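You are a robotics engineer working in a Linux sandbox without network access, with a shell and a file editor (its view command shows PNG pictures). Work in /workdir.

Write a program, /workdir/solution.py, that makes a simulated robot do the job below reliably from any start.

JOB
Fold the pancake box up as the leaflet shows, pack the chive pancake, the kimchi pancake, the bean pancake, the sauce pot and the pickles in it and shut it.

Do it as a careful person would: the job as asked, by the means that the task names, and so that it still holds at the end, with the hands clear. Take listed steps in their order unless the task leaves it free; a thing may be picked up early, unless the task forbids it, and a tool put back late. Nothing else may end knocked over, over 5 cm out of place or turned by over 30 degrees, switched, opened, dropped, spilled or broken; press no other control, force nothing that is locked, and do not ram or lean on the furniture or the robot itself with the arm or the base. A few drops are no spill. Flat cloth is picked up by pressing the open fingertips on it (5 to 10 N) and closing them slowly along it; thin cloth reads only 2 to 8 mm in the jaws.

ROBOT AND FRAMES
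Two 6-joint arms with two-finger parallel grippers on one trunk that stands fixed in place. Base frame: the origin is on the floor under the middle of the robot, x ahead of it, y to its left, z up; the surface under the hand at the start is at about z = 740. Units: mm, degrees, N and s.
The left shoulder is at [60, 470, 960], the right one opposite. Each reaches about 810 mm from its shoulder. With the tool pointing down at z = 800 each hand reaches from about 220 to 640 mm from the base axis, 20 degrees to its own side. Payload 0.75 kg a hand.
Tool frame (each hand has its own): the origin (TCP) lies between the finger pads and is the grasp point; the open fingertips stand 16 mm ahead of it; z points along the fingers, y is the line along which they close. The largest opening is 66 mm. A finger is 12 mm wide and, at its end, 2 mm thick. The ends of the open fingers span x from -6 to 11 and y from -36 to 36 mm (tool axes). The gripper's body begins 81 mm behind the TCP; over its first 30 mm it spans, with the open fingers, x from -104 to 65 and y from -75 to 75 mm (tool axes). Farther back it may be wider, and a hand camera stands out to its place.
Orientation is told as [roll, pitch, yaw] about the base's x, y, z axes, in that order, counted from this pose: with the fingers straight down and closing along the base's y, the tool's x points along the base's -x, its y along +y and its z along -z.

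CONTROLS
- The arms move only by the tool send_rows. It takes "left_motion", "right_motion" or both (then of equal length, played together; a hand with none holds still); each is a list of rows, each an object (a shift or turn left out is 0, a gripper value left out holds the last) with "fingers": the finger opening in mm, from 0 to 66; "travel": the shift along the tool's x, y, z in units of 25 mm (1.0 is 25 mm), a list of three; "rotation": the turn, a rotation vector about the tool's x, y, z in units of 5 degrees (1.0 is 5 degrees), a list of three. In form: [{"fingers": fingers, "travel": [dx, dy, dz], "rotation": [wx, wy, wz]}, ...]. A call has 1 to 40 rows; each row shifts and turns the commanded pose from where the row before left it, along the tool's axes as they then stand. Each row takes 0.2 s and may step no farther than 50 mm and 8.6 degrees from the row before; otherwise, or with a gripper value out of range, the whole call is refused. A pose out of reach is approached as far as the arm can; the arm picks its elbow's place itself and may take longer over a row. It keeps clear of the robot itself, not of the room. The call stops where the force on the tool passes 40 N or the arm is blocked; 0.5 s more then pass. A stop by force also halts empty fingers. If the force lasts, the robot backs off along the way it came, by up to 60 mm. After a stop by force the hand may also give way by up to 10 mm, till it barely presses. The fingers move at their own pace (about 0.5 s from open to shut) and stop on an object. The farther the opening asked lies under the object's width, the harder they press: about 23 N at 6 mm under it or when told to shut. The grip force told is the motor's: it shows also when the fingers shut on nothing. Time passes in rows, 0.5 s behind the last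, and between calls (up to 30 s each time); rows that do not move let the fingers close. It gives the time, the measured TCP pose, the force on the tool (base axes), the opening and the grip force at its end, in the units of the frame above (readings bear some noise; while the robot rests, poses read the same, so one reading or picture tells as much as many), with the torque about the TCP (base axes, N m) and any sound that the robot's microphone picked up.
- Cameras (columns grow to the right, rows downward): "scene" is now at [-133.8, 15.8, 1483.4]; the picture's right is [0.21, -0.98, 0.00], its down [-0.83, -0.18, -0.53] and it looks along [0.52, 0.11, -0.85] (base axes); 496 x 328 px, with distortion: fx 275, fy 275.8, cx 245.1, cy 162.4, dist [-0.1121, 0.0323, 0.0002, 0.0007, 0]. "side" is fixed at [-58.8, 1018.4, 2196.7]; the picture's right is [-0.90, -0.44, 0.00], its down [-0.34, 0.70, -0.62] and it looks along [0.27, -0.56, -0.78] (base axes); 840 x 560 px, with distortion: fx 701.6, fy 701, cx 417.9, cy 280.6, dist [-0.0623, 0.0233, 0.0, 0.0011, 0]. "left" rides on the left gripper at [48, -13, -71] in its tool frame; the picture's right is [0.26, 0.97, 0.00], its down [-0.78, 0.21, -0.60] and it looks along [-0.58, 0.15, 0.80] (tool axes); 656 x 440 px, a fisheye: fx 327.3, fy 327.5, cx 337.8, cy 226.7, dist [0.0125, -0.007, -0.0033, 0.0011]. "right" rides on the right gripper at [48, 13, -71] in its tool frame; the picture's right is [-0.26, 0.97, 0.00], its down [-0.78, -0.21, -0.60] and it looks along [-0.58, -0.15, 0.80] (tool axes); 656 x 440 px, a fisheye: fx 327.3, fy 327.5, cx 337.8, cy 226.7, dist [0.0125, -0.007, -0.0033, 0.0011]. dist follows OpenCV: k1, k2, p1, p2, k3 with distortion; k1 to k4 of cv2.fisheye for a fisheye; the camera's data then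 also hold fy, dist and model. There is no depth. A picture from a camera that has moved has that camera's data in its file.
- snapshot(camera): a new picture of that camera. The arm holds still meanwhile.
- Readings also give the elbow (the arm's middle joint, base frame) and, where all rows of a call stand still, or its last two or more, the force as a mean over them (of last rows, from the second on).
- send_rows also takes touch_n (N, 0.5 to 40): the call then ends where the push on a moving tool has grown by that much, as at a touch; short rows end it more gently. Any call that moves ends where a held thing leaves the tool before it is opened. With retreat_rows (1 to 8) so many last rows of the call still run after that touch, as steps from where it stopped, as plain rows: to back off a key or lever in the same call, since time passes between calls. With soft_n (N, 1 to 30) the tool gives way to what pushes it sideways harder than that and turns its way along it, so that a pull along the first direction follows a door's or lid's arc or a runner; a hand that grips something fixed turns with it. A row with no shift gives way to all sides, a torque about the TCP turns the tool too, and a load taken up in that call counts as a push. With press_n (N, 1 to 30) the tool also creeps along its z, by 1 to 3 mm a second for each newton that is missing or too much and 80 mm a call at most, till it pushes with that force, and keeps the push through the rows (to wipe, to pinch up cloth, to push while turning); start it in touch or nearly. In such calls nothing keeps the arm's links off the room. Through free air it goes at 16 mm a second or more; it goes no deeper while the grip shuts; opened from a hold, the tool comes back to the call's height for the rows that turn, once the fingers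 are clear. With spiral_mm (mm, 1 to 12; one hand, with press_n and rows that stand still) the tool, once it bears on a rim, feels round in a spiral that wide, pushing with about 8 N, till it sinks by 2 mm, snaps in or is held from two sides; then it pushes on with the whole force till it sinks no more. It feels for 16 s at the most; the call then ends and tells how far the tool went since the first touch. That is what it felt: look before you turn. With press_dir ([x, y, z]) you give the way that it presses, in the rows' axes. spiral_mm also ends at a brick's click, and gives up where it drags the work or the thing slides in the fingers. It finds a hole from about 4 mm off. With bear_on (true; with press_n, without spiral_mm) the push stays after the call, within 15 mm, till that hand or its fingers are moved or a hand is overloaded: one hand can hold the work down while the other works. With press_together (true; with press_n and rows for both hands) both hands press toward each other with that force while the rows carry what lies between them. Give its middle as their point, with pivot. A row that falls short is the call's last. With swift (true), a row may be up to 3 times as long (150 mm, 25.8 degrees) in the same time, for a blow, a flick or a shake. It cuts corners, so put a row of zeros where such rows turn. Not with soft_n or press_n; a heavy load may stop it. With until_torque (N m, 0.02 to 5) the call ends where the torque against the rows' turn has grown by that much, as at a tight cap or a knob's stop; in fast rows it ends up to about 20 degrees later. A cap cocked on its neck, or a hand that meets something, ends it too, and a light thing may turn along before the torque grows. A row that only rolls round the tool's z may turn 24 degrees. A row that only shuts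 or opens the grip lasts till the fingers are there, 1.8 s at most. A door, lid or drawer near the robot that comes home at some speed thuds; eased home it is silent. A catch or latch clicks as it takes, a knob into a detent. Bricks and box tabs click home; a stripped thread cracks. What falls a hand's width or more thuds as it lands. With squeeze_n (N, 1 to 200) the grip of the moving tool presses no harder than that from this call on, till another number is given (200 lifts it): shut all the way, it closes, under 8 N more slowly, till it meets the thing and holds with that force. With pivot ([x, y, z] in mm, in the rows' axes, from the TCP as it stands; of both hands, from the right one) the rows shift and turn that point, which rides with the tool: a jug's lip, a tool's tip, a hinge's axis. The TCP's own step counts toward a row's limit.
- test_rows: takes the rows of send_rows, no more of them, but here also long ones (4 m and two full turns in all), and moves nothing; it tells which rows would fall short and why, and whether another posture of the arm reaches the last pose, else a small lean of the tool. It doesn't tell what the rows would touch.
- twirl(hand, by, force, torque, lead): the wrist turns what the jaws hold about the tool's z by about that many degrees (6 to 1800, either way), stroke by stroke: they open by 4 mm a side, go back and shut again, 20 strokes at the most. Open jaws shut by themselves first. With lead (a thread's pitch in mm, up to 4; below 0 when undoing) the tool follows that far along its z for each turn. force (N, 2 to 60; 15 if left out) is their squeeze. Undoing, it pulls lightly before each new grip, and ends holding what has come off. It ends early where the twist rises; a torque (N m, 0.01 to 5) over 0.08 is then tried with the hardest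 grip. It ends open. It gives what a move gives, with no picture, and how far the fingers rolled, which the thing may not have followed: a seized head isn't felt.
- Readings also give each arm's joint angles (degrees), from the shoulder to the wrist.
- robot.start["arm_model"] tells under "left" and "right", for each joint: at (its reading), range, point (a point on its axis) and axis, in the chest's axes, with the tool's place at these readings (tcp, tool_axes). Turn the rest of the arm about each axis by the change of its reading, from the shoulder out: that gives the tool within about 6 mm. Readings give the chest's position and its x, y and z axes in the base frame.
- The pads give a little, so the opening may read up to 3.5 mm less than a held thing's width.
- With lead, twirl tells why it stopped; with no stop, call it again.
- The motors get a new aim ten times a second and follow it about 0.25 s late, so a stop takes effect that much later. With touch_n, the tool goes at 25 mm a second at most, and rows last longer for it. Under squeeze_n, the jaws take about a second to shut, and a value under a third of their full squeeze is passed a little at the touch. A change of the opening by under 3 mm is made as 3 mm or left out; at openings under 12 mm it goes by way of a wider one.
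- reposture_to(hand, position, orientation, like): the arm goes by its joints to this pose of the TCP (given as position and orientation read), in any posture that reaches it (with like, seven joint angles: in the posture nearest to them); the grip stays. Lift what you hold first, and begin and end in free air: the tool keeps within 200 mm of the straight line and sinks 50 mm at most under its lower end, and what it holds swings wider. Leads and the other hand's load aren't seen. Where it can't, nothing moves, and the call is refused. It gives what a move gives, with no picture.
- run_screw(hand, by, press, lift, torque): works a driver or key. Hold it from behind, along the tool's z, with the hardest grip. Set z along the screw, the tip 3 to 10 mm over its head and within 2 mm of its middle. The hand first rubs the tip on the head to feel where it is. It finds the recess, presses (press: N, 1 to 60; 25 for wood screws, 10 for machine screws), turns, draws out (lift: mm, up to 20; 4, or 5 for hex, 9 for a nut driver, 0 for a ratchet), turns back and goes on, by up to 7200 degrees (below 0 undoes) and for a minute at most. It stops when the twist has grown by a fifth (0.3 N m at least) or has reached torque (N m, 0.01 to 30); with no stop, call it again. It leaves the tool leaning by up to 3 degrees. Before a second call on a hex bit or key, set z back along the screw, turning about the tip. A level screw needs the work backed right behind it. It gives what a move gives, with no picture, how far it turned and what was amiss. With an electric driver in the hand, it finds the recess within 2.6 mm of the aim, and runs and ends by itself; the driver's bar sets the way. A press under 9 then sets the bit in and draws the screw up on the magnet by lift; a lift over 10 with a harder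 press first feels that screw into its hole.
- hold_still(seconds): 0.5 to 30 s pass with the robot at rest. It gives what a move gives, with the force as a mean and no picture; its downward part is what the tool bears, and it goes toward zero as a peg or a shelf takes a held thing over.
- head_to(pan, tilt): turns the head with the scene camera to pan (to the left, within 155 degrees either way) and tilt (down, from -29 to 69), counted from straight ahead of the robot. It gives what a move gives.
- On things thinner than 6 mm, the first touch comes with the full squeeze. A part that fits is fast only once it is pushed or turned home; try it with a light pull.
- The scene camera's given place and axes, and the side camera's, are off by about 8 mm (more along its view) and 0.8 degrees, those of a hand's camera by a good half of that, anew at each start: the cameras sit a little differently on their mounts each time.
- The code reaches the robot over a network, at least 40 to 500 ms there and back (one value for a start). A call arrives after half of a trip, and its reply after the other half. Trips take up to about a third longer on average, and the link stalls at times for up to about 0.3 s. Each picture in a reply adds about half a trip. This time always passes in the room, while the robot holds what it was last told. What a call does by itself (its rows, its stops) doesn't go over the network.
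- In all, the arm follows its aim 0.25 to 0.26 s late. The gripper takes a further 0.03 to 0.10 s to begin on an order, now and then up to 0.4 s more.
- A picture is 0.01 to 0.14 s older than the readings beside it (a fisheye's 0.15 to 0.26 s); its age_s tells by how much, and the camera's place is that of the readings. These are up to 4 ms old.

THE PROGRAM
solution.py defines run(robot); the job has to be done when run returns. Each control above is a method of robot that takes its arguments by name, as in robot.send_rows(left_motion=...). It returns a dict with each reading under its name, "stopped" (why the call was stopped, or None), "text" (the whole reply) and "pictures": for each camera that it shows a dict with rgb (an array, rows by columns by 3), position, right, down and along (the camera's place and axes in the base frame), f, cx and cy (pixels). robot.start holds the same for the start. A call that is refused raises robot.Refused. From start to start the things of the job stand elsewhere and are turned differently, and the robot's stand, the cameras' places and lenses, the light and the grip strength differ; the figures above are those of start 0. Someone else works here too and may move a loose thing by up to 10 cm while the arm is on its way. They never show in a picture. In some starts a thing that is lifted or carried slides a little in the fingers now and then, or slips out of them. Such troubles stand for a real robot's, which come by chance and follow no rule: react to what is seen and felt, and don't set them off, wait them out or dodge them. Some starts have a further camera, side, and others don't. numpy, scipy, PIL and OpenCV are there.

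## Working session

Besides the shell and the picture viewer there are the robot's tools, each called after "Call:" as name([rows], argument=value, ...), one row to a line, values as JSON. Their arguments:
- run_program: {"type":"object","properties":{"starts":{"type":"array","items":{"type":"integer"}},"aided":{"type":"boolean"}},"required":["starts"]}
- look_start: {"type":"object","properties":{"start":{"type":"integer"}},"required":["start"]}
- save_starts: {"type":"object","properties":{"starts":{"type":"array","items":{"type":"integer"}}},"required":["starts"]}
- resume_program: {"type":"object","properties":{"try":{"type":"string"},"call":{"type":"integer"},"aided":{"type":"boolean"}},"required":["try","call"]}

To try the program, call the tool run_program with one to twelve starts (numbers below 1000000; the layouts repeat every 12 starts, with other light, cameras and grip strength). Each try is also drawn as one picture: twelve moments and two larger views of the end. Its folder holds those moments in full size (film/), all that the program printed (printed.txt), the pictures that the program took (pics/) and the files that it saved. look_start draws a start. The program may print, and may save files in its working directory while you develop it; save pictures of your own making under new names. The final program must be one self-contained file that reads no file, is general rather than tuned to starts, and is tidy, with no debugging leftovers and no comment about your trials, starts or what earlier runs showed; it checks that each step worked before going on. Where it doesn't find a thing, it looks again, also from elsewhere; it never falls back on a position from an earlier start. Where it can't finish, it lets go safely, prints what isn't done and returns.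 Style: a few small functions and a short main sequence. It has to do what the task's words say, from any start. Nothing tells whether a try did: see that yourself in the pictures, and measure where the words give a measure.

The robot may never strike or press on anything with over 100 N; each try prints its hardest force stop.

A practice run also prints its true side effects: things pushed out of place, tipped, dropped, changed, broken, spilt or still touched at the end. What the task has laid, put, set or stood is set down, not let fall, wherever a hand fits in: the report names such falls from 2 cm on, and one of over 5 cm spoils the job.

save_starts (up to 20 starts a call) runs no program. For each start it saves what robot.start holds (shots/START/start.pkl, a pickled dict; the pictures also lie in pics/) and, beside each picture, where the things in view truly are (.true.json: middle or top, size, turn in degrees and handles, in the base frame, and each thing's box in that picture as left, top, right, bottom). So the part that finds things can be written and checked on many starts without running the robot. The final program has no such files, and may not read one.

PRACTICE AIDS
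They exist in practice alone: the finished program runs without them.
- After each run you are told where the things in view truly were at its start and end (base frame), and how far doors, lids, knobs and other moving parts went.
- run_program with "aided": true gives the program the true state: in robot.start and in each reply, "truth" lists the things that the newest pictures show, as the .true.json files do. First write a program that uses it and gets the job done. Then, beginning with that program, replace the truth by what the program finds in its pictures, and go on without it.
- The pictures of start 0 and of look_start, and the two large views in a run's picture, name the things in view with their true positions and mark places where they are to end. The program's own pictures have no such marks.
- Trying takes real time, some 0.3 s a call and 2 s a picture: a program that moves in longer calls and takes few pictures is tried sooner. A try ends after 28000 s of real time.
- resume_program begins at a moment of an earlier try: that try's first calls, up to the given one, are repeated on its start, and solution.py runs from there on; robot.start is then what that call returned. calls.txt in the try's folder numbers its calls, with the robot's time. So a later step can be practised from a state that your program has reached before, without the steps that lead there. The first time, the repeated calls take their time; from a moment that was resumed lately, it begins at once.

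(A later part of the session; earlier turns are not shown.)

```bash
cd /workdir/w; cat fit3.py fit4.py v.py; cat ../shots/3/pics/000_scene.true.json | head -c 1800
```

```text
from fit0 import *
from fing import intool
from base import pose,ik,rot,SH,TIP
out=pickle.load(open('cal.pkl','rb')); HE=np.load('he.npy')
def fk(h,q):
    A=rot('z',q[0]); U=A@rot('y',q[1]+11.3); F=A@rot('y',q[1]+q[2]); R=F@Rot.from_euler('ZYZ',q[3:],degrees=True).as_matrix()
    return SH[h]+305.9*U[:,2]+300*F[:,2]+199.7*R[:,2],R
def data(st,h):
    s=start(st); ct=moved(intool(s['pictures'][h],s,h),HE[st,:6] if h=='left' else HE[st,6:]); D=[]
    for o in out:
        if o['st']==st and o['h']==h and o['m']<.35 and o['sd'][:3].max()<2.5:
            B=rot('z',o['yaw']); R=B@axes(o['q'])@axes(ct).T; p=o['c']+B@o['q']['position']-R@ct['position']
            m=np.load(h+'_mount.npy'); Rr=Rot.from_matrix(B@axes(o['p'])@m[3:].reshape(3,3)).as_matrix(); pr=o['c']+B@o['p']['position']-Rr@m[:3]; q=ik(h,pr,Rr)[1]; D.append((p,R,pr,Rr,q,q-ik(h,*o['r']['cmd'][h])[1],o['sd']))
    return D
if __name__=='__main__':
  for st in(0,6,7):
    for h in('left','right'):
        D=data(st,h)
        A=np.array([np.r_[q,p-pr,Rot.from_matrix(R@Rr.T).as_rotvec(degrees=True),Rot.from_matrix(Rr.T@R).as_rotvec(degrees=True),ik(h,p,R)[1]-q] for p,R,pr,Rr,q,e,sd in D])
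        if st==6:
            for a in A[:12]: print(a[:6].round(),a[6:9],a[9:12],a[12:15],a[15:])
        print(st,h,len(D),A.mean(0)[6:],'\n   ',A.std(0)[6:])
from fit3 import *
np.set_printoptions(precision=2)
def jac(h,q):
    A=rot('z',q[0]); U=A@rot('y',q[1]+11.3); F=A@rot('y',q[1]+q[2]); G=F@rot('z',q[3]); R=G@rot('y',q[4])@rot('z',q[5])
    e=SH[h]+305.9*U[:,2]; w=e+300*F[:,2]; p=w+199.7*R[:,2]
    ax=np.array([[0,0,1],A[:,1],A[:,1],F[:,2],G[:,1],R[:,2]]); pt=np.array([SH[h],SH[h],e,w,w,w])
    J=np.r_[np.cross(ax,p-pt).T*np.pi/180,ax.T]
    ms=[(1,.8,SH[h]+210*U[:,2]),(2,.75,e+170*F[:,2]),(4,.85,w+85*R[:,2]-12*R[:,0])]
    tau=np.array([sum(m*np.cross(c-pt[j],[0,0,-9.81e-3])@ax[j] for k,m,c in ms if k>=min(j,4)) for j in range(6)])
    return J,tau,R
if __name__=='__main__':
  keys=[(st,h) for st in(0,6,7) for h in('left','right')]; DD={k:data(*k) for k in keys}
  for mode in ('off','off grav','off grav tool','off grav tool play','off grav tool fric','tool lin','tool sin1','tool sin2','tool sin3','tool sin4','tool xyz'):
    A=[];b=[];Wt=[]
    for n,k in enumerate(keys):
        for p,R,pr,Rr,q,e,sd in DD[k]:
            J,tau,_=jac(k[1],q); cols=[]
            def own(M): return [M*(i==n) for i in range(6)]
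            if 'grav' in mode: cols+=[(J*tau)[:,1:]]
            if 'play' in mode: cols+=[(J*np.tanh(tau/.05))[:,3:]]
            if 'fric' in mode: cols+=[J*e]
            cols+=own(J)
            if 'lin' in mode: cols+=own(J*(q-np.mean([d[4] for d in DD[k]],0))/60)
            if 'sin' in mode: n_=int(mode[-1]); cols+=own(J*np.sin(np.radians(q)*n_)*.2)+own(J*np.cos(np.radians(q)*n_)*.2)
            if 'xyz' in mode: cols+=own(np.kron(np.eye(6),(pr-[420,0,880])/300))
            if 'tool' in mode: cols+=own(np.r_[Rr,0*Rr])+own(np.r_[0*Rr,Rr]*.2)
            if 'base' in mode: cols+=own(np.c_[np.eye(6)[:,:3],np.r_[np.cross(np.eye(3),pr-SH[k[1]]).T*np.pi/180,np.eye(3)][:,:2]])
            if 'len' in mode:
                Az=rot('z',q[0]); cols+=own(np.r_[np.c_[(Az@rot('y',q[1]+11.3))[:,2],(Az@rot('y',q[1]+q[2]))[:,2]],np.zeros((3,2))])
            M=np.zeros((6,3));M[0,0]=M[1,1]=.3;M[:3,2]=np.cross([0,0,1],pr-[430,0,0])*np.pi/180*.3;M[5,2]=.3
            cols+=[M*(i==n//2) for i in range(3)]
            A.append(np.hstack(cols)); b.append(np.r_[p-pr,Rot.from_matrix(R@Rr.T).as_rotvec(degrees=True)]); Wt.append(1/np.hypot(sd,[.3,.3,.3,.1,.1,.1]))
    A=np.vstack(A);b=np.hstack(b);Wt=np.hstack(Wt)
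    x=np.linalg.solve((A*Wt[:,None]**2).T@A+np.eye(A.shape[1])/9,A.T@(b*Wt**2)); r=(b-A@x).reshape(-1,6)
    print(mode,r.std(0),abs(r).max(0),x[:11])
    if 0: print(np.c_[x[5:41].reshape(6,6),x[41:59].reshape(6,3)])
import sys,glob
from cam import *
# v.py run idx,idx,... [cols] [scale]
d=sorted(glob.glob('/workdir/runs/'+(sys.argv[1] if sys.argv[1]!='-' else '')+'*'))[-1]
fs=[f for f in sorted(glob.glob(d+'/pics/*.png'),key=lambda f:int(f.split('/')[-1].split('_')[0])) if '/000_' not in f]
sel=eval('np.r_['+sys.argv[2]+']') if len(sys.argv)>2 and sys.argv[2]!='all' else range(len(fs))
print(len(fs),[fs[i].split('/')[-1] for i in sel])
def im(f):
    a=load(f)['rgb']
    if 'side' in f: return cv2.resize(a[140:420,210:630],(656,440),interpolation=cv2.INTER_CUBIC)
    if 'scene' in f: return cv2.resize(a[80:244,125:371],(656,440),interpolation=cv2.INTER_CUBIC)
    return a[::-1,::-1]
sheet([im(fs[i]) for i in sel],int(sys.argv[3]) if len(sys.argv)>3 else 3,scale=float(sys.argv[4]) if len(sys.argv)>4 else .75)
{"time_s": 0.0, "things": [{"name": "pancake box", "centre": [418.0, 6.0, 741.0], "size": [203.0, 193.0, 3.0], "yaw": 163.0, "tilt": 0, "foot_top_z": [740.0, 743.0], "box": [188, 167, 242, 212]}, {"name": "chive pancake", "centre": [301.0, 305.0, 748.0], "size": [100.0, 50.0, 17.0], "yaw": 146.0, "tilt": 0, "foot_top_z": [740.0, 757.0], "box": [127, 209, 156, 237]}, {"name": "pancake box inside", "top": [418.0, 5.0, 743.0], "size": [176.0, 156.0], "yaw": 163.0}, {"name": "kimchi pancake", "centre": [561.0, 275.0, 748.0], "size": [100.0, 50.0, 17.0], "yaw": -29.0, "tilt": 0, "foot_top_z": [740.0, 757.0], "box": [144, 160, 164, 180]}, {"name": "bean pancake", "centre": [443.0, 357.0, 748.0], "size": [56.0, 56.0, 17.0], "yaw": -170.0, "tilt": 0, "foot_top_z": [740.0,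 757.0], "box": [126, 188, 140, 200]}, {"name": "sauce pot", "centre": [567.0, -487.0, 752.0], "size": [51.0, 51.0, 25.0], "yaw": -56.0, "tilt": 0, "foot_top_z": [740.0, 765.0], "box": [309, 142, 319, 152]}, {"name": "pickles", "centre": [318.0, -473.0, 752.0], "size": [51.0, 51.0, 25.0], "yaw": 46.0, "tilt": 0, "foot_top_z": [740.0, 765.0], "box": [327, 182, 340, 194]}, {"name": "pancake box right front ear", "centre": [335.0, 160.0, 741.0], "handles": [[345.0, 181.0, 741.0]], "moves": "turns", "axis": [0.96, -0.3, 0.0], "pivot": [325.0, 133.0, 741.0], "now": -0.0, "shut_open": [90.0, 0.0], "box": [171, 205, 189, 217]}, {"name": "pancake box wall top", "centre": [462.0, 148.0, 741.0], "moves": "turns", "axis": [0.96, -0.3, 0.0], "pivot": [461.0, 145.0, 741.0], "now": -0.0, "shut_open": [90.0, 0.0], "box": [175, 167, 190, 205]}, {"name": "pancake box inner wall", "centre": [470.0, 174.0, 741.0], "handles": [[475.0, 189.0, 741.0]], "moves": "turns", "axis": [0.96, -0.3, 0.0], "pivot": [463.0, 151.0, 741.0], "now
```

Call:
run_program(starts=[12,13,14,15,16,17,18,19,20,21,22,23], aided=true)

```text
start 12: the program ran to its end; ended at 52 s after 36 calls; force stops 0; side effects: none; picture: runs/042_start12/film.png
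truly, at the start (base frame, mm): pancake box middle [394.0, 90.0, 741.0], turned 166.0 degrees; chive pancake middle [299.0, 345.0, 748.0], turned -34.0 degrees; pancake box inside top [394.0, 88.0, 743.0], turned 166.0 degrees; kimchi pancake middle [505.0, 437.0, 748.0], turned 110.0 degrees; bean pancake middle [571.0, 309.0, 748.0], turned 143.0 degrees; sauce pot middle [379.0, -353.0, 752.0], turned -25.0 degrees; pickles middle [524.0, -291.0, 752.0], turned -49.0 degrees; pancake box lid middle [337.0, -140.0, 741.0], turned to 0.0 degrees (shut 90.0, open 0.0); pancake box back wall middle [365.0, -28.0, 741.0], turned to -0.0 degrees (shut 90.0, open 0.0); pancake box right lid wing middle [224.0, -115.0, 741.0], turned to 0.0 degrees (shut 90.0, open 0.0); pancake box right back ear middle [243.0, 3.0, 741.0], turned to 0.0 degrees (shut 90.0, open 0.0); pancake box left lid wing middle [448.0, -171.0, 741.0], turned to 0.0 degrees (shut 90.0, open 0.0); pancake box left back ear middle [487.0, -58.0, 741.0], turned to 0.0 degrees (shut 90.0, open 0.0); pancake box lid flap middle [310.0, -247.0, 741.0], turned to 0.0 degrees (shut 90.0, open 0.0); pancake box right front ear middle [302.0, 239.0, 741.0], turned to -0.0 degrees (shut 90.0, open 0.0); pancake box wall top middle [430.0, 233.0, 741.0], turned to -0.0 degrees (shut 90.0, open 0.0)
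truly, at the end (base frame, mm): pancake box middle [394.0, 90.0, 741.0], turned 166.0 degrees; chive pancake middle [299.0, 345.0, 748.0], turned -34.0 degrees; pancake box inside top [394.0, 88.0, 743.0], turned 166.0 degrees; kimchi pancake middle [505.0, 437.0, 748.0], turned 110.0 degrees; bean pancake middle [571.0, 309.0, 748.0], turned 143.0 degrees; sauce pot middle [379.0, -353.0, 752.0], turned -25.0 degrees; pickles middle [524.0, -291.0, 752.0], turned -49.0 degrees; pancake box inner wall middle [437.0, 259.0, 741.0], turned to 0.0 degrees (shut 90.0, open 0.0); pancake box wall top middle [430.0, 233.0, 741.0], turned to -0.0 degrees (shut 90.0, open 0.0); pancake box left lid wing middle [448.0, -171.0, 741.0], turned to 0.0 degrees (shut 90.0, open 0.0); pancake box left front ear middle [546.0, 178.0, 741.0], turned to -0.0 degrees (shut 90.0, open 0.0); pancake box front wall middle [424.0, 207.0, 741.0], turned to -0.0 degrees (shut 90.0, open 0.0); pancake box lid flap middle [310.0, -247.0, 741.0], turned to 0.0 degrees (shut 90.0, open 0.0); pancake box lid middle [337.0, -140.0, 741.0], turned to 0.0 degrees (shut 90.0, open 0.0); pancake box left back ear middle [487.0, -58.0, 741.0], turned to 0.0 degrees (shut 90.0, open 0.0); pancake box right front ear middle [302.0, 239.0, 741.0], turned to -0.0 degrees (shut 90.0, open 0.0)
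truly, parts that move: pancake box lid turns from 90 (shut) to 0 (open) degrees: 0 at the start, 0 to 0 on the way, 0 at the end; pancake box back wall turns from 90 (shut) to 0 (open) degrees: -0 at the start, -0 to -0 on the way, -0 at the end; pancake box right lid wing turns from 90 (shut) to 0 (open) degrees: 0 at the start, 0 to 0 on the way, 0 at the end; pancake box right back ear turns from 90 (shut) to 0 (open) degrees: 0 at the start, 0 to 0 on the way, 0 at the end; pancake box left lid wing turns from 90 (shut) to 0 (open) degrees: 0 at the start, 0 to 0 on the way, 0 at the end; pancake box left back ear turns from 90 (shut) to 0 (open) degrees: 0 at the start, 0 to 0 on the way, 0 at the end; pancake box lid flap turns from 90 (shut) to 0 (open) degrees: 0 at the start, 0 to 0 on the way, 0 at the end; pancake box right front ear turns from 90 (shut) to 0 (open) degrees: -0 at the start, -0 to -0 on the way, -0 at the end
28 == views box -3,89,-14,0
36 == items box -3,89,-14,0

start 13: the program ran to its end; ended at 54 s after 36 calls; force stops 0; side effects: none; picture: runs/042_start13/film.png
truly, at the start (base frame, mm): pancake box middle [412.0, 68.0, 741.0], turned 172.0 degrees; chive pancake middle [338.0, 377.0, 748.0], turned -147.0 degrees; pancake box inside top [412.0, 67.0, 743.0], turned 172.0 degrees; kimchi pancake middle [484.0, 424.0, 748.0], turned 104.0 degrees; bean pancake middle [608.0, 409.0, 748.0], turned -103.0 degrees; sauce pot middle [339.0, -385.0, 752.0], turned 118.0 degrees; pickles middle [462.0, -364.0, 752.0], turned -18.0 degrees; pancake box right back ear middle [270.0, -32.0, 741.0], turned to 0.0 degrees (shut 90.0, open 0.0); pancake box right lid wing middle [262.0, -152.0, 741.0], turned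 to 0.0 degrees (shut 90.0, open 0.0); pancake box back wall middle [394.0, -51.0, 741.0], turned to -0.0 degrees (shut 90.0, open 0.0); pancake box lid middle [377.0, -165.0, 741.0], turned to 0.0 degrees (shut 90.0, open 0.0); pancake box right side middle [287.0, 87.0, 741.0], turned to 0.0 degrees (shut 90.0, open 0.0); pancake box lid flap middle [361.0, -275.0, 741.0], turned to 0.0 degrees (shut 90.0, open 0.0); pancake box left back ear middle [518.0, -69.0, 741.0], turned to 0.0 degrees (shut 90.0, open 0.0); pancake box left lid wing middle [492.0, -185.0, 741.0], turned to 0.0 degrees (shut 90.0, open 0.0); pancake box right front ear middle [305.0, 208.0, 741.0], turned to -0.0 degrees (shut 90.0, open 0.0)
truly, at the end (base frame, mm): pancake box middle [412.0, 68.0, 741.0], turned 172.0 degrees; chive pancake middle [338.0, 377.0, 748.0], turned -147.0 degrees; pancake box inside top [412.0, 67.0, 743.0], turned 172.0 degrees; kimchi pancake middle [484.0, 424.0, 748.0], turned 104.0 degrees; bean pancake middle [608.0, 409.0, 748.0], turned -103.0 degrees; sauce pot middle [339.0, -385.0, 752.0], turned 118.0 degrees; pickles middle [462.0, -364.0, 752.0], turned -18.0 degrees; pancake box lid flap middle [361.0, -275.0, 741.0], turned to 0.0 degrees (shut 90.0, open 0.0); pancake box left lid wing middle [492.0, -185.0, 741.0], turned to 0.0 degrees (shut 90.0, open 0.0); pancake box lid middle [377.0, -165.0, 741.0], turned to 0.0 degrees (shut 90.0, open 0.0); pancake box inner wall middle [437.0, 242.0, 741.0], turned to 0.0 degrees (shut 90.0, open 0.0); pancake box left front ear middle [554.0, 171.0, 741.0], turned to -0.0 degrees (shut 90.0, open 0.0); pancake box wall top middle [433.0, 215.0, 741.0], turned to -0.0 degrees (shut 90.0, open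 0.0); pancake box front wall middle [429.0, 188.0, 741.0], turned to -0.0 degrees (shut 90.0, open 0.0); pancake box right lid wing middle [262.0, -152.0, 741.0], turned to 0.0 degrees (shut 90.0, open 0.0); pancake box leaflet middle [720.0, 128.0, 873.0], turned -89.0 degrees
truly, parts that move: pancake box right back ear turns from 90 (shut) to 0 (open) degrees: 0 at the start, 0 to 0 on the way, 0 at the end; pancake box right lid wing turns from 90 (shut) to 0 (open) degrees: 0 at the start, 0 to 0 on the way, 0 at the end; pancake box back wall turns from 90 (shut) to 0 (open) degrees: -0 at the start, -0 to -0 on the way, -0 at the end; pancake box lid turns from 90 (shut) to 0 (open) degrees: 0 at the start, 0 to 0 on the way, 0 at the end; pancake box right side turns from 90 (shut) to 0 (open) degrees: 0 at the start, 0 to 0 on the way, 0 at the end; pancake box lid flap turns from 90 (shut) to 0 (open) degrees: 0 at the start, 0 to 0 on the way, 0 at the end; pancake box left back ear turns from 90 (shut) to 0 (open) degrees: 0 at the start, 0 to 0 on the way, 0 at the end; pancake box left lid wing turns from 90 (shut) to 0 (open) degrees: 0 at the start, 0 to 0 on the way, 0 at the end
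28 == views box 12,68,-8,0
36 == items box 12,68,-8,0

start 14: the program ran to its end; ended at 70 s after 36 calls; force stops 0; side effects: none; picture: runs/042_start14/film.png
truly, at the start (base frame, mm): pancake box middle [401.0, 91.0, 741.0], turned 151.0 degrees; chive pancake middle [344.0, 363.0, 748.0], turned 100.0 degrees; pancake box inside top [400.0, 89.0, 743.0], turned 151.0 degrees; kimchi pancake middle [463.0, 398.0, 748.0], turned 125.0 degrees; bean pancake middle [577.0, 325.0, 748.0], turned 36.0 degrees; sauce pot middle [457.0, -281.0, 752.0], turned -26.0 degrees; pickles middle [509.0, -423.0, 752.0], turned -104.0 degrees; pancake box right front ear middle [351.0, 259.0, 741.0], turned to -0.0 degrees (shut 90.0, open 0.0); pancake box right side middle [291.0, 152.0, 741.0], turned to 0.0 degrees (shut 90.0, open 0.0); pancake box front wall middle [460.0, 196.0, 741.0], turned to -0.0 degrees (shut 90.0, open 0.0); pancake box wall top middle [473.0, 220.0, 741.0], turned to -0.0 degrees (shut 90.0, open 0.0); pancake box inner wall middle [487.0, 244.0, 741.0], turned to 0.0 degrees (shut 90.0, open 0.0); pancake box right back ear middle [233.0, 47.0, 741.0], turned to 0.0 degrees (shut 90.0, open 0.0); pancake box lid middle [286.0, -116.0, 741.0], turned to 0.0 degrees (shut 90.0, open 0.0); pancake box left front ear middle [570.0, 136.0, 741.0], turned to -0.0 degrees (shut 90.0, open 0.0); pancake box back wall middle [342.0, -15.0, 741.0], turned to -0.0 degrees (shut 90.0, open 0.0)
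truly, at the end (base frame, mm): pancake box middle [401.0, 91.0, 741.0], turned 151.0 degrees; chive pancake middle [344.0, 363.0, 748.0], turned 100.0 degrees; pancake box inside top [400.0, 89.0, 743.0], turned 151.0 degrees; kimchi pancake middle [463.0, 398.0, 748.0], turned 125.0 degrees; bean pancake middle [577.0, 325.0, 748.0], turned 36.0 degrees; sauce pot middle [457.0, -281.0, 752.0], turned -26.0 degrees; pickles middle [509.0, -423.0, 752.0], turned -104.0 degrees; pancake box inner wall middle [487.0, 244.0, 741.0], turned to 0.0 degrees (shut 90.0, open 0.0); pancake box wall top middle [473.0, 220.0, 741.0], turned to -0.0 degrees (shut 90.0, open 0.0); pancake box front wall middle [460.0, 196.0, 741.0], turned to -0.0 degrees (shut 90.0, open 0.0); pancake box left front ear middle [570.0, 136.0, 741.0], turned to -0.0 degrees (shut 90.0, open 0.0); pancake box right front ear middle [351.0, 259.0, 741.0], turned to -0.0 degrees (shut 90.0, open 0.0); pancake box left lid wing middle [386.0, -175.0, 741.0], turned to 0.0 degrees (shut 90.0, open 0.0); pancake box left side middle [511.0, 29.0, 741.0], turned to 0.0 degrees (shut 90.0, open 0.0); pancake box right side middle [291.0, 152.0, 741.0], turned to 0.0 degrees (shut 90.0, open 0.0); pancake box lid flap middle [232.0, -213.0, 741.0], turned to 0.0 degrees (shut 90.0, open 0.0)
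truly, parts that move: pancake box right front ear turns from 90 (shut) to 0 (open) degrees: -0 at the start, -0 to -0 on the way, -0 at the end; pancake box right side turns from 90 (shut) to 0 (open) degrees: 0 at the start, 0 to 0 on the way, 0 at the end; pancake box front wall turns from 90 (shut) to 0 (open) degrees: -0 at the start, -0 to -0 on the way, -0 at the end; pancake box wall top turns from 90 (shut) to 0 (open) degrees: -0 at the start, -0 to -0 on the way, -0 at the end; pancake box inner wall turns from 90 (shut) to 0 (open) degrees: 0 at the start, 0 to 0 on the way, 0 at the end; pancake box right back ear turns from 90 (shut) to 0 (open) degrees: 0 at the start, 0 to 0 on the way, 0 at the end; pancake box lid turns from 90 (shut) to 0 (open) degrees: 0 at the start, 0 to 0 on the way, 0 at the end; pancake box left front ear turns from 90 (shut) to 0 (open) degrees: -0 at the start, -0 to -0 on the way, -0 at the end
28 == views box 1,91,-29,0
36 == items box 1,91,-29,0

start 15: the program ran to its end; ended at 67 s after 36 calls; force stops 0; side effects: none; picture: runs/042_start15/film.png
truly, at the start (base frame, mm): pancake box middle [418.0, 6.0, 741.0], turned 163.0 degrees; chive pancake middle [301.0, 305.0, 748.0], turned 146.0 degrees; pancake box inside top [418.0, 5.0, 743.0], turned 163.0 degrees; kimchi pancake middle [561.0, 276.0, 748.0], turned -29.0 degrees; bean pancake middle [443.0, 357.0, 748.0], turned -170.0 degrees; sauce pot middle [567.0, -487.0, 752.0], turned -56.0 degrees; pickles middle [318.0, -473.0, 752.0], turned 46.0 degrees; pancake box right front ear middle [335.0, 161.0, 741.0], turned to -0.0 degrees (shut 90.0, open 0.0); pancake box right back ear middle [263.0, -71.0, 741.0], turned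 to 0.0 degrees (shut 90.0, open 0.0); pancake box right lid wing middle [237.0, -188.0, 741.0], turned to 0.0 degrees (shut 90.0, open 0.0); pancake box right side middle [298.0, 44.0, 741.0], turned to 0.0 degrees (shut 90.0, open 0.0); pancake box back wall middle [383.0, -109.0, 741.0], turned to -0.0 degrees (shut 90.0, open 0.0); pancake box lid middle [349.0, -219.0, 741.0], turned to 0.0 degrees (shut 90.0, open 0.0); pancake box front wall middle [454.0, 122.0, 741.0], turned to -0.0 degrees (shut 90.0, open 0.0); pancake box wall top middle [462.0, 148.0, 741.0], turned to -0.0 degrees (shut 90.0, open 0.0); pancake box inner wall middle [470.0, 174.0, 741.0], turned to 0.0 degrees (shut 90.0, open 0.0)
truly, at the end (base frame, mm): pancake box middle [418.0, 6.0, 741.0], turned 163.0 degrees; chive pancake middle [301.0, 305.0, 748.0], turned 146.0 degrees; pancake box inside top [418.0, 5.0, 743.0], turned 163.0 degrees; kimchi pancake middle [561.0, 276.0, 748.0], turned -29.0 degrees; bean pancake middle [443.0, 357.0, 748.0], turned -170.0 degrees; sauce pot middle [567.0, -487.0, 752.0], turned -56.0 degrees; pickles middle [318.0, -473.0, 752.0], turned 46.0 degrees; pancake box lid flap middle [316.0, -325.0, 741.0], turned to 0.0 degrees (shut 90.0, open 0.0); pancake box inner wall middle [470.0, 174.0, 741.0], turned to 0.0 degrees (shut 90.0, open 0.0); pancake box right front ear middle [335.0, 161.0, 741.0], turned to -0.0 degrees (shut 90.0, open 0.0); pancake box wall top middle [462.0, 148.0, 741.0], turned to -0.0 degrees (shut 90.0, open 0.0); pancake box front wall middle [454.0, 122.0, 741.0], turned to -0.0 degrees (shut 90.0, open 0.0); pancake box lid middle [349.0, -219.0, 741.0], turned to 0.0 degrees (shut 90.0, open 0.0); pancake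 box left lid wing middle [458.0, -257.0, 741.0], turned to 0.0 degrees (shut 90.0, open 0.0); pancake box right lid wing middle [237.0, -188.0, 741.0], turned to 0.0 degrees (shut 90.0, open 0.0); pancake box left front ear middle [574.0, 86.0, 741.0], turned to -0.0 degrees (shut 90.0, open 0.0)
truly, parts that move: pancake box right front ear turns from 90 (shut) to 0 (open) degrees: -0 at the start, -0 to -0 on the way, -0 at the end; pancake box right back ear turns from 90 (shut) to 0 (open) degrees: 0 at the start, 0 to 0 on the way, 0 at the end; pancake box right lid wing turns from 90 (shut) to 0 (open) degrees: 0 at the start, 0 to 0 on the way, 0 at the end; pancake box right side turns from 90 (shut) to 0 (open) degrees: 0 at the start, 0 to 0 on the way, 0 at the end; pancake box back wall turns from 90 (shut) to 0 (open) degrees: -0 at the start, -0 to -0 on the way, -0 at the end; pancake box lid turns from 90 (shut) to 0 (open) degrees: 0 at the start, 0 to 0 on the way, 0 at the end; pancake box front wall turns from 90 (shut) to 0 (open) degrees: -0 at the start, -0 to -0 on the way, -0 at the end; pancake box wall top turns from 90 (shut) to 0 (open) degrees: -0 at the start, -0 to -0 on the way, -0 at the end
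28 == views box 18,6,-17,0
36 == items box 18,6,-17,0

start 16: the program ran to its end; ended at 57 s after 36 calls; force stops 0; side effects: none; picture: runs/042_start16/film.png
truly, at the start (base frame, mm): pancake box middle [432.0, 58.0, 741.0], turned 158.0 degrees; chive pancake middle [303.0, 392.0, 748.0], turned -132.0 degrees; pancake box inside top [432.0, 57.0, 743.0], turned 158.0 degrees; kimchi pancake middle [638.0, 428.0, 748.0], turned 130.0 degrees; bean pancake middle [585.0, 309.0, 748.0], turned 130.0 degrees; sauce pot middle [565.0, -389.0, 752.0], turned -25.0 degrees; pickles middle [435.0, -371.0, 752.0], turned -60.0 degrees; pancake box right front ear middle [361.0, 219.0, 741.0], turned to -0.0 degrees (shut 90.0, open 0.0); pancake box lid middle [345.0, -161.0, 741.0], turned to 0.0 degrees (shut 90.0, open 0.0); pancake box back wall middle [388.0, -54.0, 741.0], turned to -0.0 degrees (shut 90.0, open 0.0); pancake box wall top middle [488.0, 196.0, 741.0], turned to -0.0 degrees (shut 90.0, open 0.0); pancake box inner wall middle [498.0, 221.0, 741.0], turned to 0.0 degrees (shut 90.0, open 0.0); pancake box front wall middle [477.0, 170.0, 741.0], turned to -0.0 degrees (shut 90.0, open 0.0); pancake box right lid wing middle [236.0, -121.0, 741.0], turned to 0.0 degrees (shut 90.0, open 0.0); pancake box right back ear middle [271.0, -7.0, 741.0], turned to 0.0 degrees (shut 90.0, open 0.0); pancake box right side middle [316.0, 105.0, 741.0], turned to 0.0 degrees (shut 90.0, open 0.0)
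truly, at the end (base frame, mm): pancake box middle [432.0, 58.0, 741.0], turned 158.0 degrees; chive pancake middle [303.0, 392.0, 748.0], turned -132.0 degrees; pancake box inside top [432.0, 57.0, 743.0], turned 158.0 degrees; kimchi pancake middle [638.0, 428.0, 748.0], turned 130.0 degrees; bean pancake middle [585.0, 309.0, 748.0], turned 130.0 degrees; sauce pot middle [565.0, -389.0, 752.0], turned -25.0 degrees; pickles middle [435.0, -371.0, 752.0], turned -60.0 degrees; pancake box inner wall middle [498.0, 221.0, 741.0], turned to 0.0 degrees (shut 90.0, open 0.0); pancake box wall top middle [488.0, 196.0, 741.0], turned to -0.0 degrees (shut 90.0, open 0.0); pancake box lid flap middle [303.0, -264.0, 741.0], turned to 0.0 degrees (shut 90.0, open 0.0); pancake box front wall middle [477.0, 170.0, 741.0], turned to -0.0 degrees (shut 90.0, open 0.0); pancake box left lid wing middle [451.0, -207.0, 741.0], turned to 0.0 degrees (shut 90.0, open 0.0); pancake box left front ear middle [594.0, 125.0, 741.0], turned to -0.0 degrees (shut 90.0, open 0.0); pancake box right front ear middle [361.0, 219.0, 741.0], turned to -0.0 degrees (shut 90.0, open 0.0); pancake box lid middle [345.0, -161.0, 741.0], turned to 0.0 degrees (shut 90.0, open 0.0); pancake box left back ear middle [504.0, -100.0, 741.0], turned to 0.0 degrees (shut 90.0, open 0.0)
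truly, parts that move: pancake box right front ear turns from 90 (shut) to 0 (open) degrees: -0 at the start, -0 to -0 on the way, -0 at the end; pancake box lid turns from 90 (shut) to 0 (open) degrees: 0 at the start, 0 to 0 on the way, 0 at the end; pancake box back wall turns from 90 (shut) to 0 (open) degrees: -0 at the start, -0 to -0 on the way, -0 at the end; pancake box wall top turns from 90 (shut) to 0 (open) degrees: -0 at the start, -0 to -0 on the way, -0 at the end; pancake box inner wall turns from 90 (shut) to 0 (open) degrees: 0 at the start, 0 to 0 on the way, 0 at the end; pancake box front wall turns from 90 (shut) to 0 (open) degrees: -0 at the start, -0 to -0 on the way, -0 at the end; pancake box right lid wing turns from 90 (shut) to 0 (open) degrees: 0 at the start, 0 to 0 on the way, 0 at the end; pancake box right back ear turns from 90 (shut) to 0 (open) degrees: 0 at the start, 0 to 0 on the way, 0 at the end
28 == views box 32,58,-22,0
36 == items box 32,58,-22,0

start 17: the program ran to its end; ended at 52 s after 36 calls; force stops 0; side effects: none; picture: runs/042_start17/film.png
truly, at the start (base frame, mm): pancake box middle [456.0, 66.0, 741.0], turned 172.0 degrees; chive pancake middle [299.0, 294.0, 748.0], turned -92.0 degrees; pancake box inside top [456.0, 64.0, 743.0], turned 172.0 degrees; kimchi pancake middle [375.0, 423.0, 748.0], turned 53.0 degrees; bean pancake middle [636.0, 299.0, 748.0], turned -131.0 degrees; sauce pot middle [422.0, -376.0, 752.0], turned -51.0 degrees; pickles middle [496.0, -473.0, 752.0], turned -131.0 degrees; pancake box right lid wing middle [306.0, -154.0, 741.0], turned to 0.0 degrees (shut 90.0, open 0.0); pancake box right back ear middle [314.0, -35.0, 741.0], turned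 to 0.0 degrees (shut 90.0, open 0.0); pancake box lid middle [421.0, -168.0, 741.0], turned to 0.0 degrees (shut 90.0, open 0.0); pancake box back wall middle [438.0, -54.0, 741.0], turned to -0.0 degrees (shut 90.0, open 0.0); pancake box right front ear middle [350.0, 205.0, 741.0], turned to -0.0 degrees (shut 90.0, open 0.0); pancake box inner wall middle [482.0, 239.0, 741.0], turned to 0.0 degrees (shut 90.0, open 0.0); pancake box wall top middle [478.0, 212.0, 741.0], turned to -0.0 degrees (shut 90.0, open 0.0); pancake box front wall middle [474.0, 185.0, 741.0], turned to -0.0 degrees (shut 90.0, open 0.0); pancake box lid flap middle [405.0, -278.0, 741.0], turned to 0.0 degrees (shut 90.0, open 0.0)
truly, at the end (base frame, mm): pancake box middle [456.0, 66.0, 741.0], turned 172.0 degrees; chive pancake middle [299.0, 294.0, 748.0], turned -92.0 degrees; pancake box inside top [456.0, 64.0, 743.0], turned 172.0 degrees; kimchi pancake middle [375.0, 423.0, 748.0], turned 53.0 degrees; bean pancake middle [636.0, 299.0, 748.0], turned -131.0 degrees; sauce pot middle [422.0, -376.0, 752.0], turned -51.0 degrees; pickles middle [496.0, -473.0, 752.0], turned -131.0 degrees; pancake box inner wall middle [482.0, 239.0, 741.0], turned to 0.0 degrees (shut 90.0, open 0.0); pancake box left front ear middle [598.0, 168.0, 741.0], turned to -0.0 degrees (shut 90.0, open 0.0); pancake box wall top middle [478.0, 212.0, 741.0], turned to -0.0 degrees (shut 90.0, open 0.0); pancake box front wall middle [474.0, 185.0, 741.0], turned to -0.0 degrees (shut 90.0, open 0.0); pancake box lid flap middle [405.0, -278.0, 741.0], turned to 0.0 degrees (shut 90.0, open 0.0); pancake box left side middle [581.0, 47.0, 741.0], turned to 0.0 degrees (shut 90.0, open 0.0);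 pancake box right front ear middle [350.0, 205.0, 741.0], turned to -0.0 degrees (shut 90.0, open 0.0); pancake box left lid wing middle [536.0, -188.0, 741.0], turned to 0.0 degrees (shut 90.0, open 0.0); pancake box lid middle [421.0, -168.0, 741.0], turned to 0.0 degrees (shut 90.0, open 0.0)
truly, parts that move: pancake box right lid wing turns from 90 (shut) to 0 (open) degrees: 0 at the start, 0 to 0 on the way, 0 at the end; pancake box right back ear turns from 90 (shut) to 0 (open) degrees: 0 at the start, 0 to 0 on the way, 0 at the end; pancake box lid turns from 90 (shut) to 0 (open) degrees: 0 at the start, 0 to 0 on the way, 0 at the end; pancake box back wall turns from 90 (shut) to 0 (open) degrees: -0 at the start, -0 to -0 on the way, -0 at the end; pancake box right front ear turns from 90 (shut) to 0 (open) degrees: -0 at the start, -0 to -0 on the way, -0 at the end; pancake box inner wall turns from 90 (shut) to 0 (open) degrees: 0 at the start, 0 to 0 on the way, 0 at the end; pancake box wall top turns from 90 (shut) to 0 (open) degrees: -0 at the start, -0 to -0 on the way, -0 at the end; pancake box front wall turns from 90 (shut) to 0 (open) degrees: -0 at the start, -0 to -0 on the way, -0 at the end
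28 == views box 56,66,-8,0
36 == items box 56,66,-8,0

start 18: the program ran to its end; ended at 55 s after 36 calls; force stops 0; side effects: none; picture: runs/042_start18/film.png
truly, at the start (base frame, mm): pancake box middle [439.0, -37.0, 741.0], turned -179.0 degrees; chive pancake middle [373.0, 353.0, 748.0], turned 89.0 degrees; pancake box inside top [439.0, -39.0, 743.0], turned -179.0 degrees; kimchi pancake middle [587.0, 312.0, 748.0], turned -93.0 degrees; bean pancake middle [402.0, 227.0, 748.0], turned 66.0 degrees; sauce pot middle [362.0, -502.0, 752.0], turned -61.0 degrees; pickles middle [431.0, -602.0, 752.0], turned -143.0 degrees; pancake box inner wall middle [436.0, 138.0, 741.0], turned to 0.0 degrees (shut 90.0, open 0.0); pancake box wall top middle [437.0, 111.0, 741.0], turned to -0.0 degrees (shut 90.0, open 0.0); pancake box front wall middle [437.0, 84.0, 741.0], turned to -0.0 degrees (shut 90.0, open 0.0); pancake box right front ear middle [311.0, 83.0, 741.0], turned to -0.0 degrees (shut 90.0, open 0.0); pancake box left front ear middle [563.0, 87.0, 741.0], turned to -0.0 degrees (shut 90.0, open 0.0); pancake box right side middle [313.0, -39.0, 741.0], turned to 0.0 degrees (shut 90.0, open 0.0); pancake box right back ear middle [315.0, -159.0, 741.0], turned to 0.0 degrees (shut 90.0, open 0.0); pancake box left side middle [564.0, -35.0, 741.0], turned to 0.0 degrees (shut 90.0, open 0.0); pancake box right lid wing middle [326.0, -278.0, 741.0], turned to 0.0 degrees (shut 90.0, open 0.0)
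truly, at the end (base frame, mm): pancake box middle [439.0, -37.0, 741.0], turned -179.0 degrees; chive pancake middle [373.0, 353.0, 748.0], turned 89.0 degrees; pancake box inside top [439.0, -39.0, 743.0], turned -179.0 degrees; kimchi pancake middle [587.0, 312.0, 748.0], turned -93.0 degrees; bean pancake middle [402.0, 227.0, 748.0], turned 66.0 degrees; sauce pot middle [362.0, -502.0, 752.0], turned -61.0 degrees; pickles middle [431.0, -602.0, 752.0], turned -143.0 degrees; pancake box inner wall middle [436.0, 138.0, 741.0], turned to 0.0 degrees (shut 90.0, open 0.0); pancake box wall top middle [437.0, 111.0, 741.0], turned to -0.0 degrees (shut 90.0, open 0.0); pancake box front wall middle [437.0, 84.0, 741.0], turned to -0.0 degrees (shut 90.0, open 0.0); pancake box right front ear middle [311.0, 83.0, 741.0], turned to -0.0 degrees (shut 90.0, open 0.0); pancake box lid flap middle [444.0, -384.0, 741.0], turned to 0.0 degrees (shut 90.0, open 0.0); pancake box left front ear middle [563.0, 87.0, 741.0], turned to -0.0 degrees (shut 90.0, open 0.0); pancake box right side middle [313.0, -39.0, 741.0], turned to 0.0 degrees (shut 90.0, open 0.0); pancake box lid middle [442.0, -273.0, 741.0], turned to 0.0 degrees (shut 90.0, open 0.0); pancake box right lid wing middle [326.0, -278.0, 741.0], turned to 0.0 degrees (shut 90.0, open 0.0)
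truly, parts that move: pancake box inner wall turns from 90 (shut) to 0 (open) degrees: 0 at the start, 0 to 0 on the way, 0 at the end; pancake box wall top turns from 90 (shut) to 0 (open) degrees: -0 at the start, -0 to -0 on the way, -0 at the end; pancake box front wall turns from 90 (shut) to 0 (open) degrees: -0 at the start, -0 to -0 on the way, -0 at the end; pancake box right front ear turns from 90 (shut) to 0 (open) degrees: -0 at the start, -0 to -0 on the way, -0 at the end; pancake box left front ear turns from 90 (shut) to 0 (open) degrees: -0 at the start, -0 to -0 on the way, -0 at the end; pancake box right side turns from 90 (shut) to 0 (open) degrees: 0 at the start, 0 to 0 on the way, 0 at the end; pancake box right back ear turns from 90 (shut) to 0 (open) degrees: 0 at the start, 0 to 0 on the way, 0 at the end; pancake box left side turns from 90 (shut) to 0 (open) degrees: 0 at the start, 0 to 0 on the way, 0 at the end
28 == views box 37,-38,1,0
36 == items box 37,-38,1,0

start 19: the program ran to its end; ended at 56 s after 36 calls; force stops 0; side effects: none; picture: runs/042_start19/film.png
truly, at the start (base frame, mm): pancake box middle [477.0, -37.0, 741.0], turned 20.0 degrees; chive pancake middle [349.0, 373.0, 748.0], turned -29.0 degrees; pancake box inside top [476.0, -35.0, 743.0], turned 20.0 degrees; kimchi pancake middle [580.0, 500.0, 748.0], turned -153.0 degrees; bean pancake middle [636.0, 223.0, 748.0], turned -170.0 degrees; sauce pot middle [712.0, -292.0, 752.0], turned 151.0 degrees; pickles middle [528.0, -303.0, 752.0], turned 162.0 degrees; pancake box left side middle [359.0, -80.0, 741.0], turned to 0.0 degrees (shut 90.0, open 0.0); pancake box left front ear middle [401.0, -195.0, 741.0],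 turned to -0.0 degrees (shut 90.0, open 0.0); pancake box left back ear middle [317.0, 32.0, 741.0], turned to 0.0 degrees (shut 90.0, open 0.0); pancake box left lid wing middle [285.0, 148.0, 741.0], turned to 0.0 degrees (shut 90.0, open 0.0); pancake box front wall middle [519.0, -150.0, 741.0], turned to -0.0 degrees (shut 90.0, open 0.0); pancake box lid middle [395.0, 185.0, 741.0], turned to 0.0 degrees (shut 90.0, open 0.0); pancake box wall top middle [528.0, -176.0, 741.0], turned to -0.0 degrees (shut 90.0, open 0.0); pancake box back wall middle [435.0, 77.0, 741.0], turned to -0.0 degrees (shut 90.0, open 0.0); pancake box inner wall middle [537.0, -201.0, 741.0], turned to 0.0 degrees (shut 90.0, open 0.0)
truly, at the end (base frame, mm): pancake box middle [477.0, -37.0, 741.0], turned 20.0 degrees; chive pancake middle [349.0, 373.0, 748.0], turned -29.0 degrees; pancake box inside top [476.0, -35.0, 743.0], turned 20.0 degrees; kimchi pancake middle [580.0, 500.0, 748.0], turned -153.0 degrees; bean pancake middle [636.0, 223.0, 748.0], turned -170.0 degrees; sauce pot middle [712.0, -292.0, 752.0], turned 151.0 degrees; pickles middle [528.0, -303.0, 752.0], turned 162.0 degrees; pancake box right lid wing middle [502.0, 228.0, 741.0], turned to 0.0 degrees (shut 90.0, open 0.0); pancake box inner wall middle [537.0, -201.0, 741.0], turned to 0.0 degrees (shut 90.0, open 0.0); pancake box right back ear middle [553.0, 120.0, 741.0], turned to 0.0 degrees (shut 90.0, open 0.0); pancake box wall top middle [528.0, -176.0, 741.0], turned to -0.0 degrees (shut 90.0, open 0.0); pancake box left front ear middle [401.0, -195.0, 741.0], turned to -0.0 degrees (shut 90.0, open 0.0); pancake box front wall middle [519.0, -150.0, 741.0], turned to -0.0 degrees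 (shut 90.0, open 0.0); pancake box leaflet middle [810.0, 135.0, 873.0], turned -90.0 degrees; pancake box lid middle [395.0, 185.0, 741.0], turned to 0.0 degrees (shut 90.0, open 0.0); pancake box right side middle [594.0, 7.0, 741.0], turned to 0.0 degrees (shut 90.0, open 0.0)
truly, parts that move: pancake box left side turns from 90 (shut) to 0 (open) degrees: 0 at the start, 0 to 0 on the way, 0 at the end; pancake box left front ear turns from 90 (shut) to 0 (open) degrees: -0 at the start, -0 to -0 on the way, -0 at the end; pancake box left back ear turns from 90 (shut) to 0 (open) degrees: 0 at the start, 0 to 0 on the way, 0 at the end; pancake box left lid wing turns from 90 (shut) to 0 (open) degrees: 0 at the start, 0 to 0 on the way, 0 at the end; pancake box front wall turns from 90 (shut) to 0 (open) degrees: -0 at the start, -0 to -0 on the way, -0 at the end; pancake box lid turns from 90 (shut) to 0 (open) degrees: 0 at the start, 0 to 0 on the way, 0 at the end; pancake box wall top turns from 90 (shut) to 0 (open) degrees: -0 at the start, -0 to -0 on the way, -0 at the end; pancake box back wall turns from 90 (shut) to 0 (open) degrees: -0 at the start, -0 to -0 on the way, -0 at the end
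28 == views box 76,-37,20,0
36 == items box 76,-37,20,0

start 20: the program ran to its end; ended at 65 s after 36 calls; force stops 0; side effects: none; picture: runs/042_start20/film.png
truly, at the start (base frame, mm): pancake box middle [432.0, 35.0, 741.0], turned 169.0 degrees; chive pancake middle [371.0, 399.0, 748.0], turned 118.0 degrees; pancake box inside top [432.0, 33.0, 743.0], turned 169.0 degrees; kimchi pancake middle [689.0, 287.0, 748.0], turned 85.0 degrees; bean pancake middle [307.0, 266.0, 748.0], turned 117.0 degrees; sauce pot middle [382.0, -555.0, 752.0], turned 65.0 degrees; pickles middle [558.0, -542.0, 752.0], turned -23.0 degrees; pancake box lid middle [388.0, -197.0, 741.0], turned to 0.0 degrees (shut 90.0, open 0.0); pancake box wall top middle [460.0, 181.0, 741.0], turned to -0.0 degrees (shut 90.0, open 0.0); pancake box inner wall middle [465.0, 207.0, 741.0], turned to 0.0 degrees (shut 90.0, open 0.0); pancake box front wall middle [455.0, 154.0, 741.0], turned to -0.0 degrees (shut 90.0, open 0.0); pancake box right front ear middle [332.0, 179.0, 741.0], turned to -0.0 degrees (shut 90.0, open 0.0); pancake box back wall middle [410.0, -83.0, 741.0], turned to -0.0 degrees (shut 90.0, open 0.0); pancake box right lid wing middle [274.0, -178.0, 741.0], turned to 0.0 degrees (shut 90.0, open 0.0); pancake box lid flap middle [367.0, -306.0, 741.0], turned to 0.0 degrees (shut 90.0, open 0.0); pancake box left lid wing middle [501.0, -222.0, 741.0], turned to 0.0 degrees (shut 90.0, open 0.0)
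truly, at the end (base frame, mm): pancake box middle [432.0, 35.0, 741.0], turned 169.0 degrees; chive pancake middle [371.0, 399.0, 748.0], turned 118.0 degrees; pancake box inside top [432.0, 33.0, 743.0], turned 169.0 degrees; kimchi pancake middle [689.0, 287.0, 748.0], turned 85.0 degrees; bean pancake middle [307.0, 266.0, 748.0], turned 117.0 degrees; sauce pot middle [382.0, -555.0, 752.0], turned 65.0 degrees; pickles middle [558.0, -542.0, 752.0], turned -23.0 degrees; pancake box right front ear middle [332.0, 179.0, 741.0], turned to -0.0 degrees (shut 90.0, open 0.0); pancake box inner wall middle [465.0, 207.0, 741.0], turned to 0.0 degrees (shut 90.0, open 0.0); pancake box wall top middle [460.0, 181.0, 741.0], turned to -0.0 degrees (shut 90.0, open 0.0); pancake box front wall middle [455.0, 154.0, 741.0], turned to -0.0 degrees (shut 90.0, open 0.0); pancake box right side middle [309.0, 59.0, 741.0], turned to 0.0 degrees (shut 90.0, open 0.0); pancake box lid flap middle [367.0, -306.0, 741.0], turned to 0.0 degrees (shut 90.0, open 0.0); pancake box left lid wing middle [501.0, -222.0, 741.0], turned to 0.0 degrees (shut 90.0, open 0.0); pancake box left front ear middle [579.0, 132.0, 741.0], turned to -0.0 degrees (shut 90.0, open 0.0); pancake box right back ear middle [286.0, -59.0, 741.0], turned to 0.0 degrees (shut 90.0, open 0.0)
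truly, parts that move: pancake box lid turns from 90 (shut) to 0 (open) degrees: 0 at the start, 0 to 0 on the way, 0 at the end; pancake box wall top turns from 90 (shut) to 0 (open) degrees: -0 at the start, -0 to -0 on the way, -0 at the end; pancake box inner wall turns from 90 (shut) to 0 (open) degrees: 0 at the start, 0 to 0 on the way, 0 at the end; pancake box front wall turns from 90 (shut) to 0 (open) degrees: -0 at the start, -0 to -0 on the way, -0 at the end; pancake box right front ear turns from 90 (shut) to 0 (open) degrees: -0 at the start, -0 to -0 on the way, -0 at the end; pancake box back wall turns from 90 (shut) to 0 (open) degrees: -0 at the start, -0 to -0 on the way, -0 at the end; pancake box right lid wing turns from 90 (shut) to 0 (open) degrees: 0 at the start, 0 to 0 on the way, 0 at the end; pancake box lid flap turns from 90 (shut) to 0 (open) degrees: 0 at the start, 0 to 0 on the way, 0 at the end
28 == views box 32,35,-11,0
36 == items box 32,35,-11,0

start 21: the program ran to its end; ended at 56 s after 36 calls; force stops 0; side effects: none; picture: runs/042_start21/film.png
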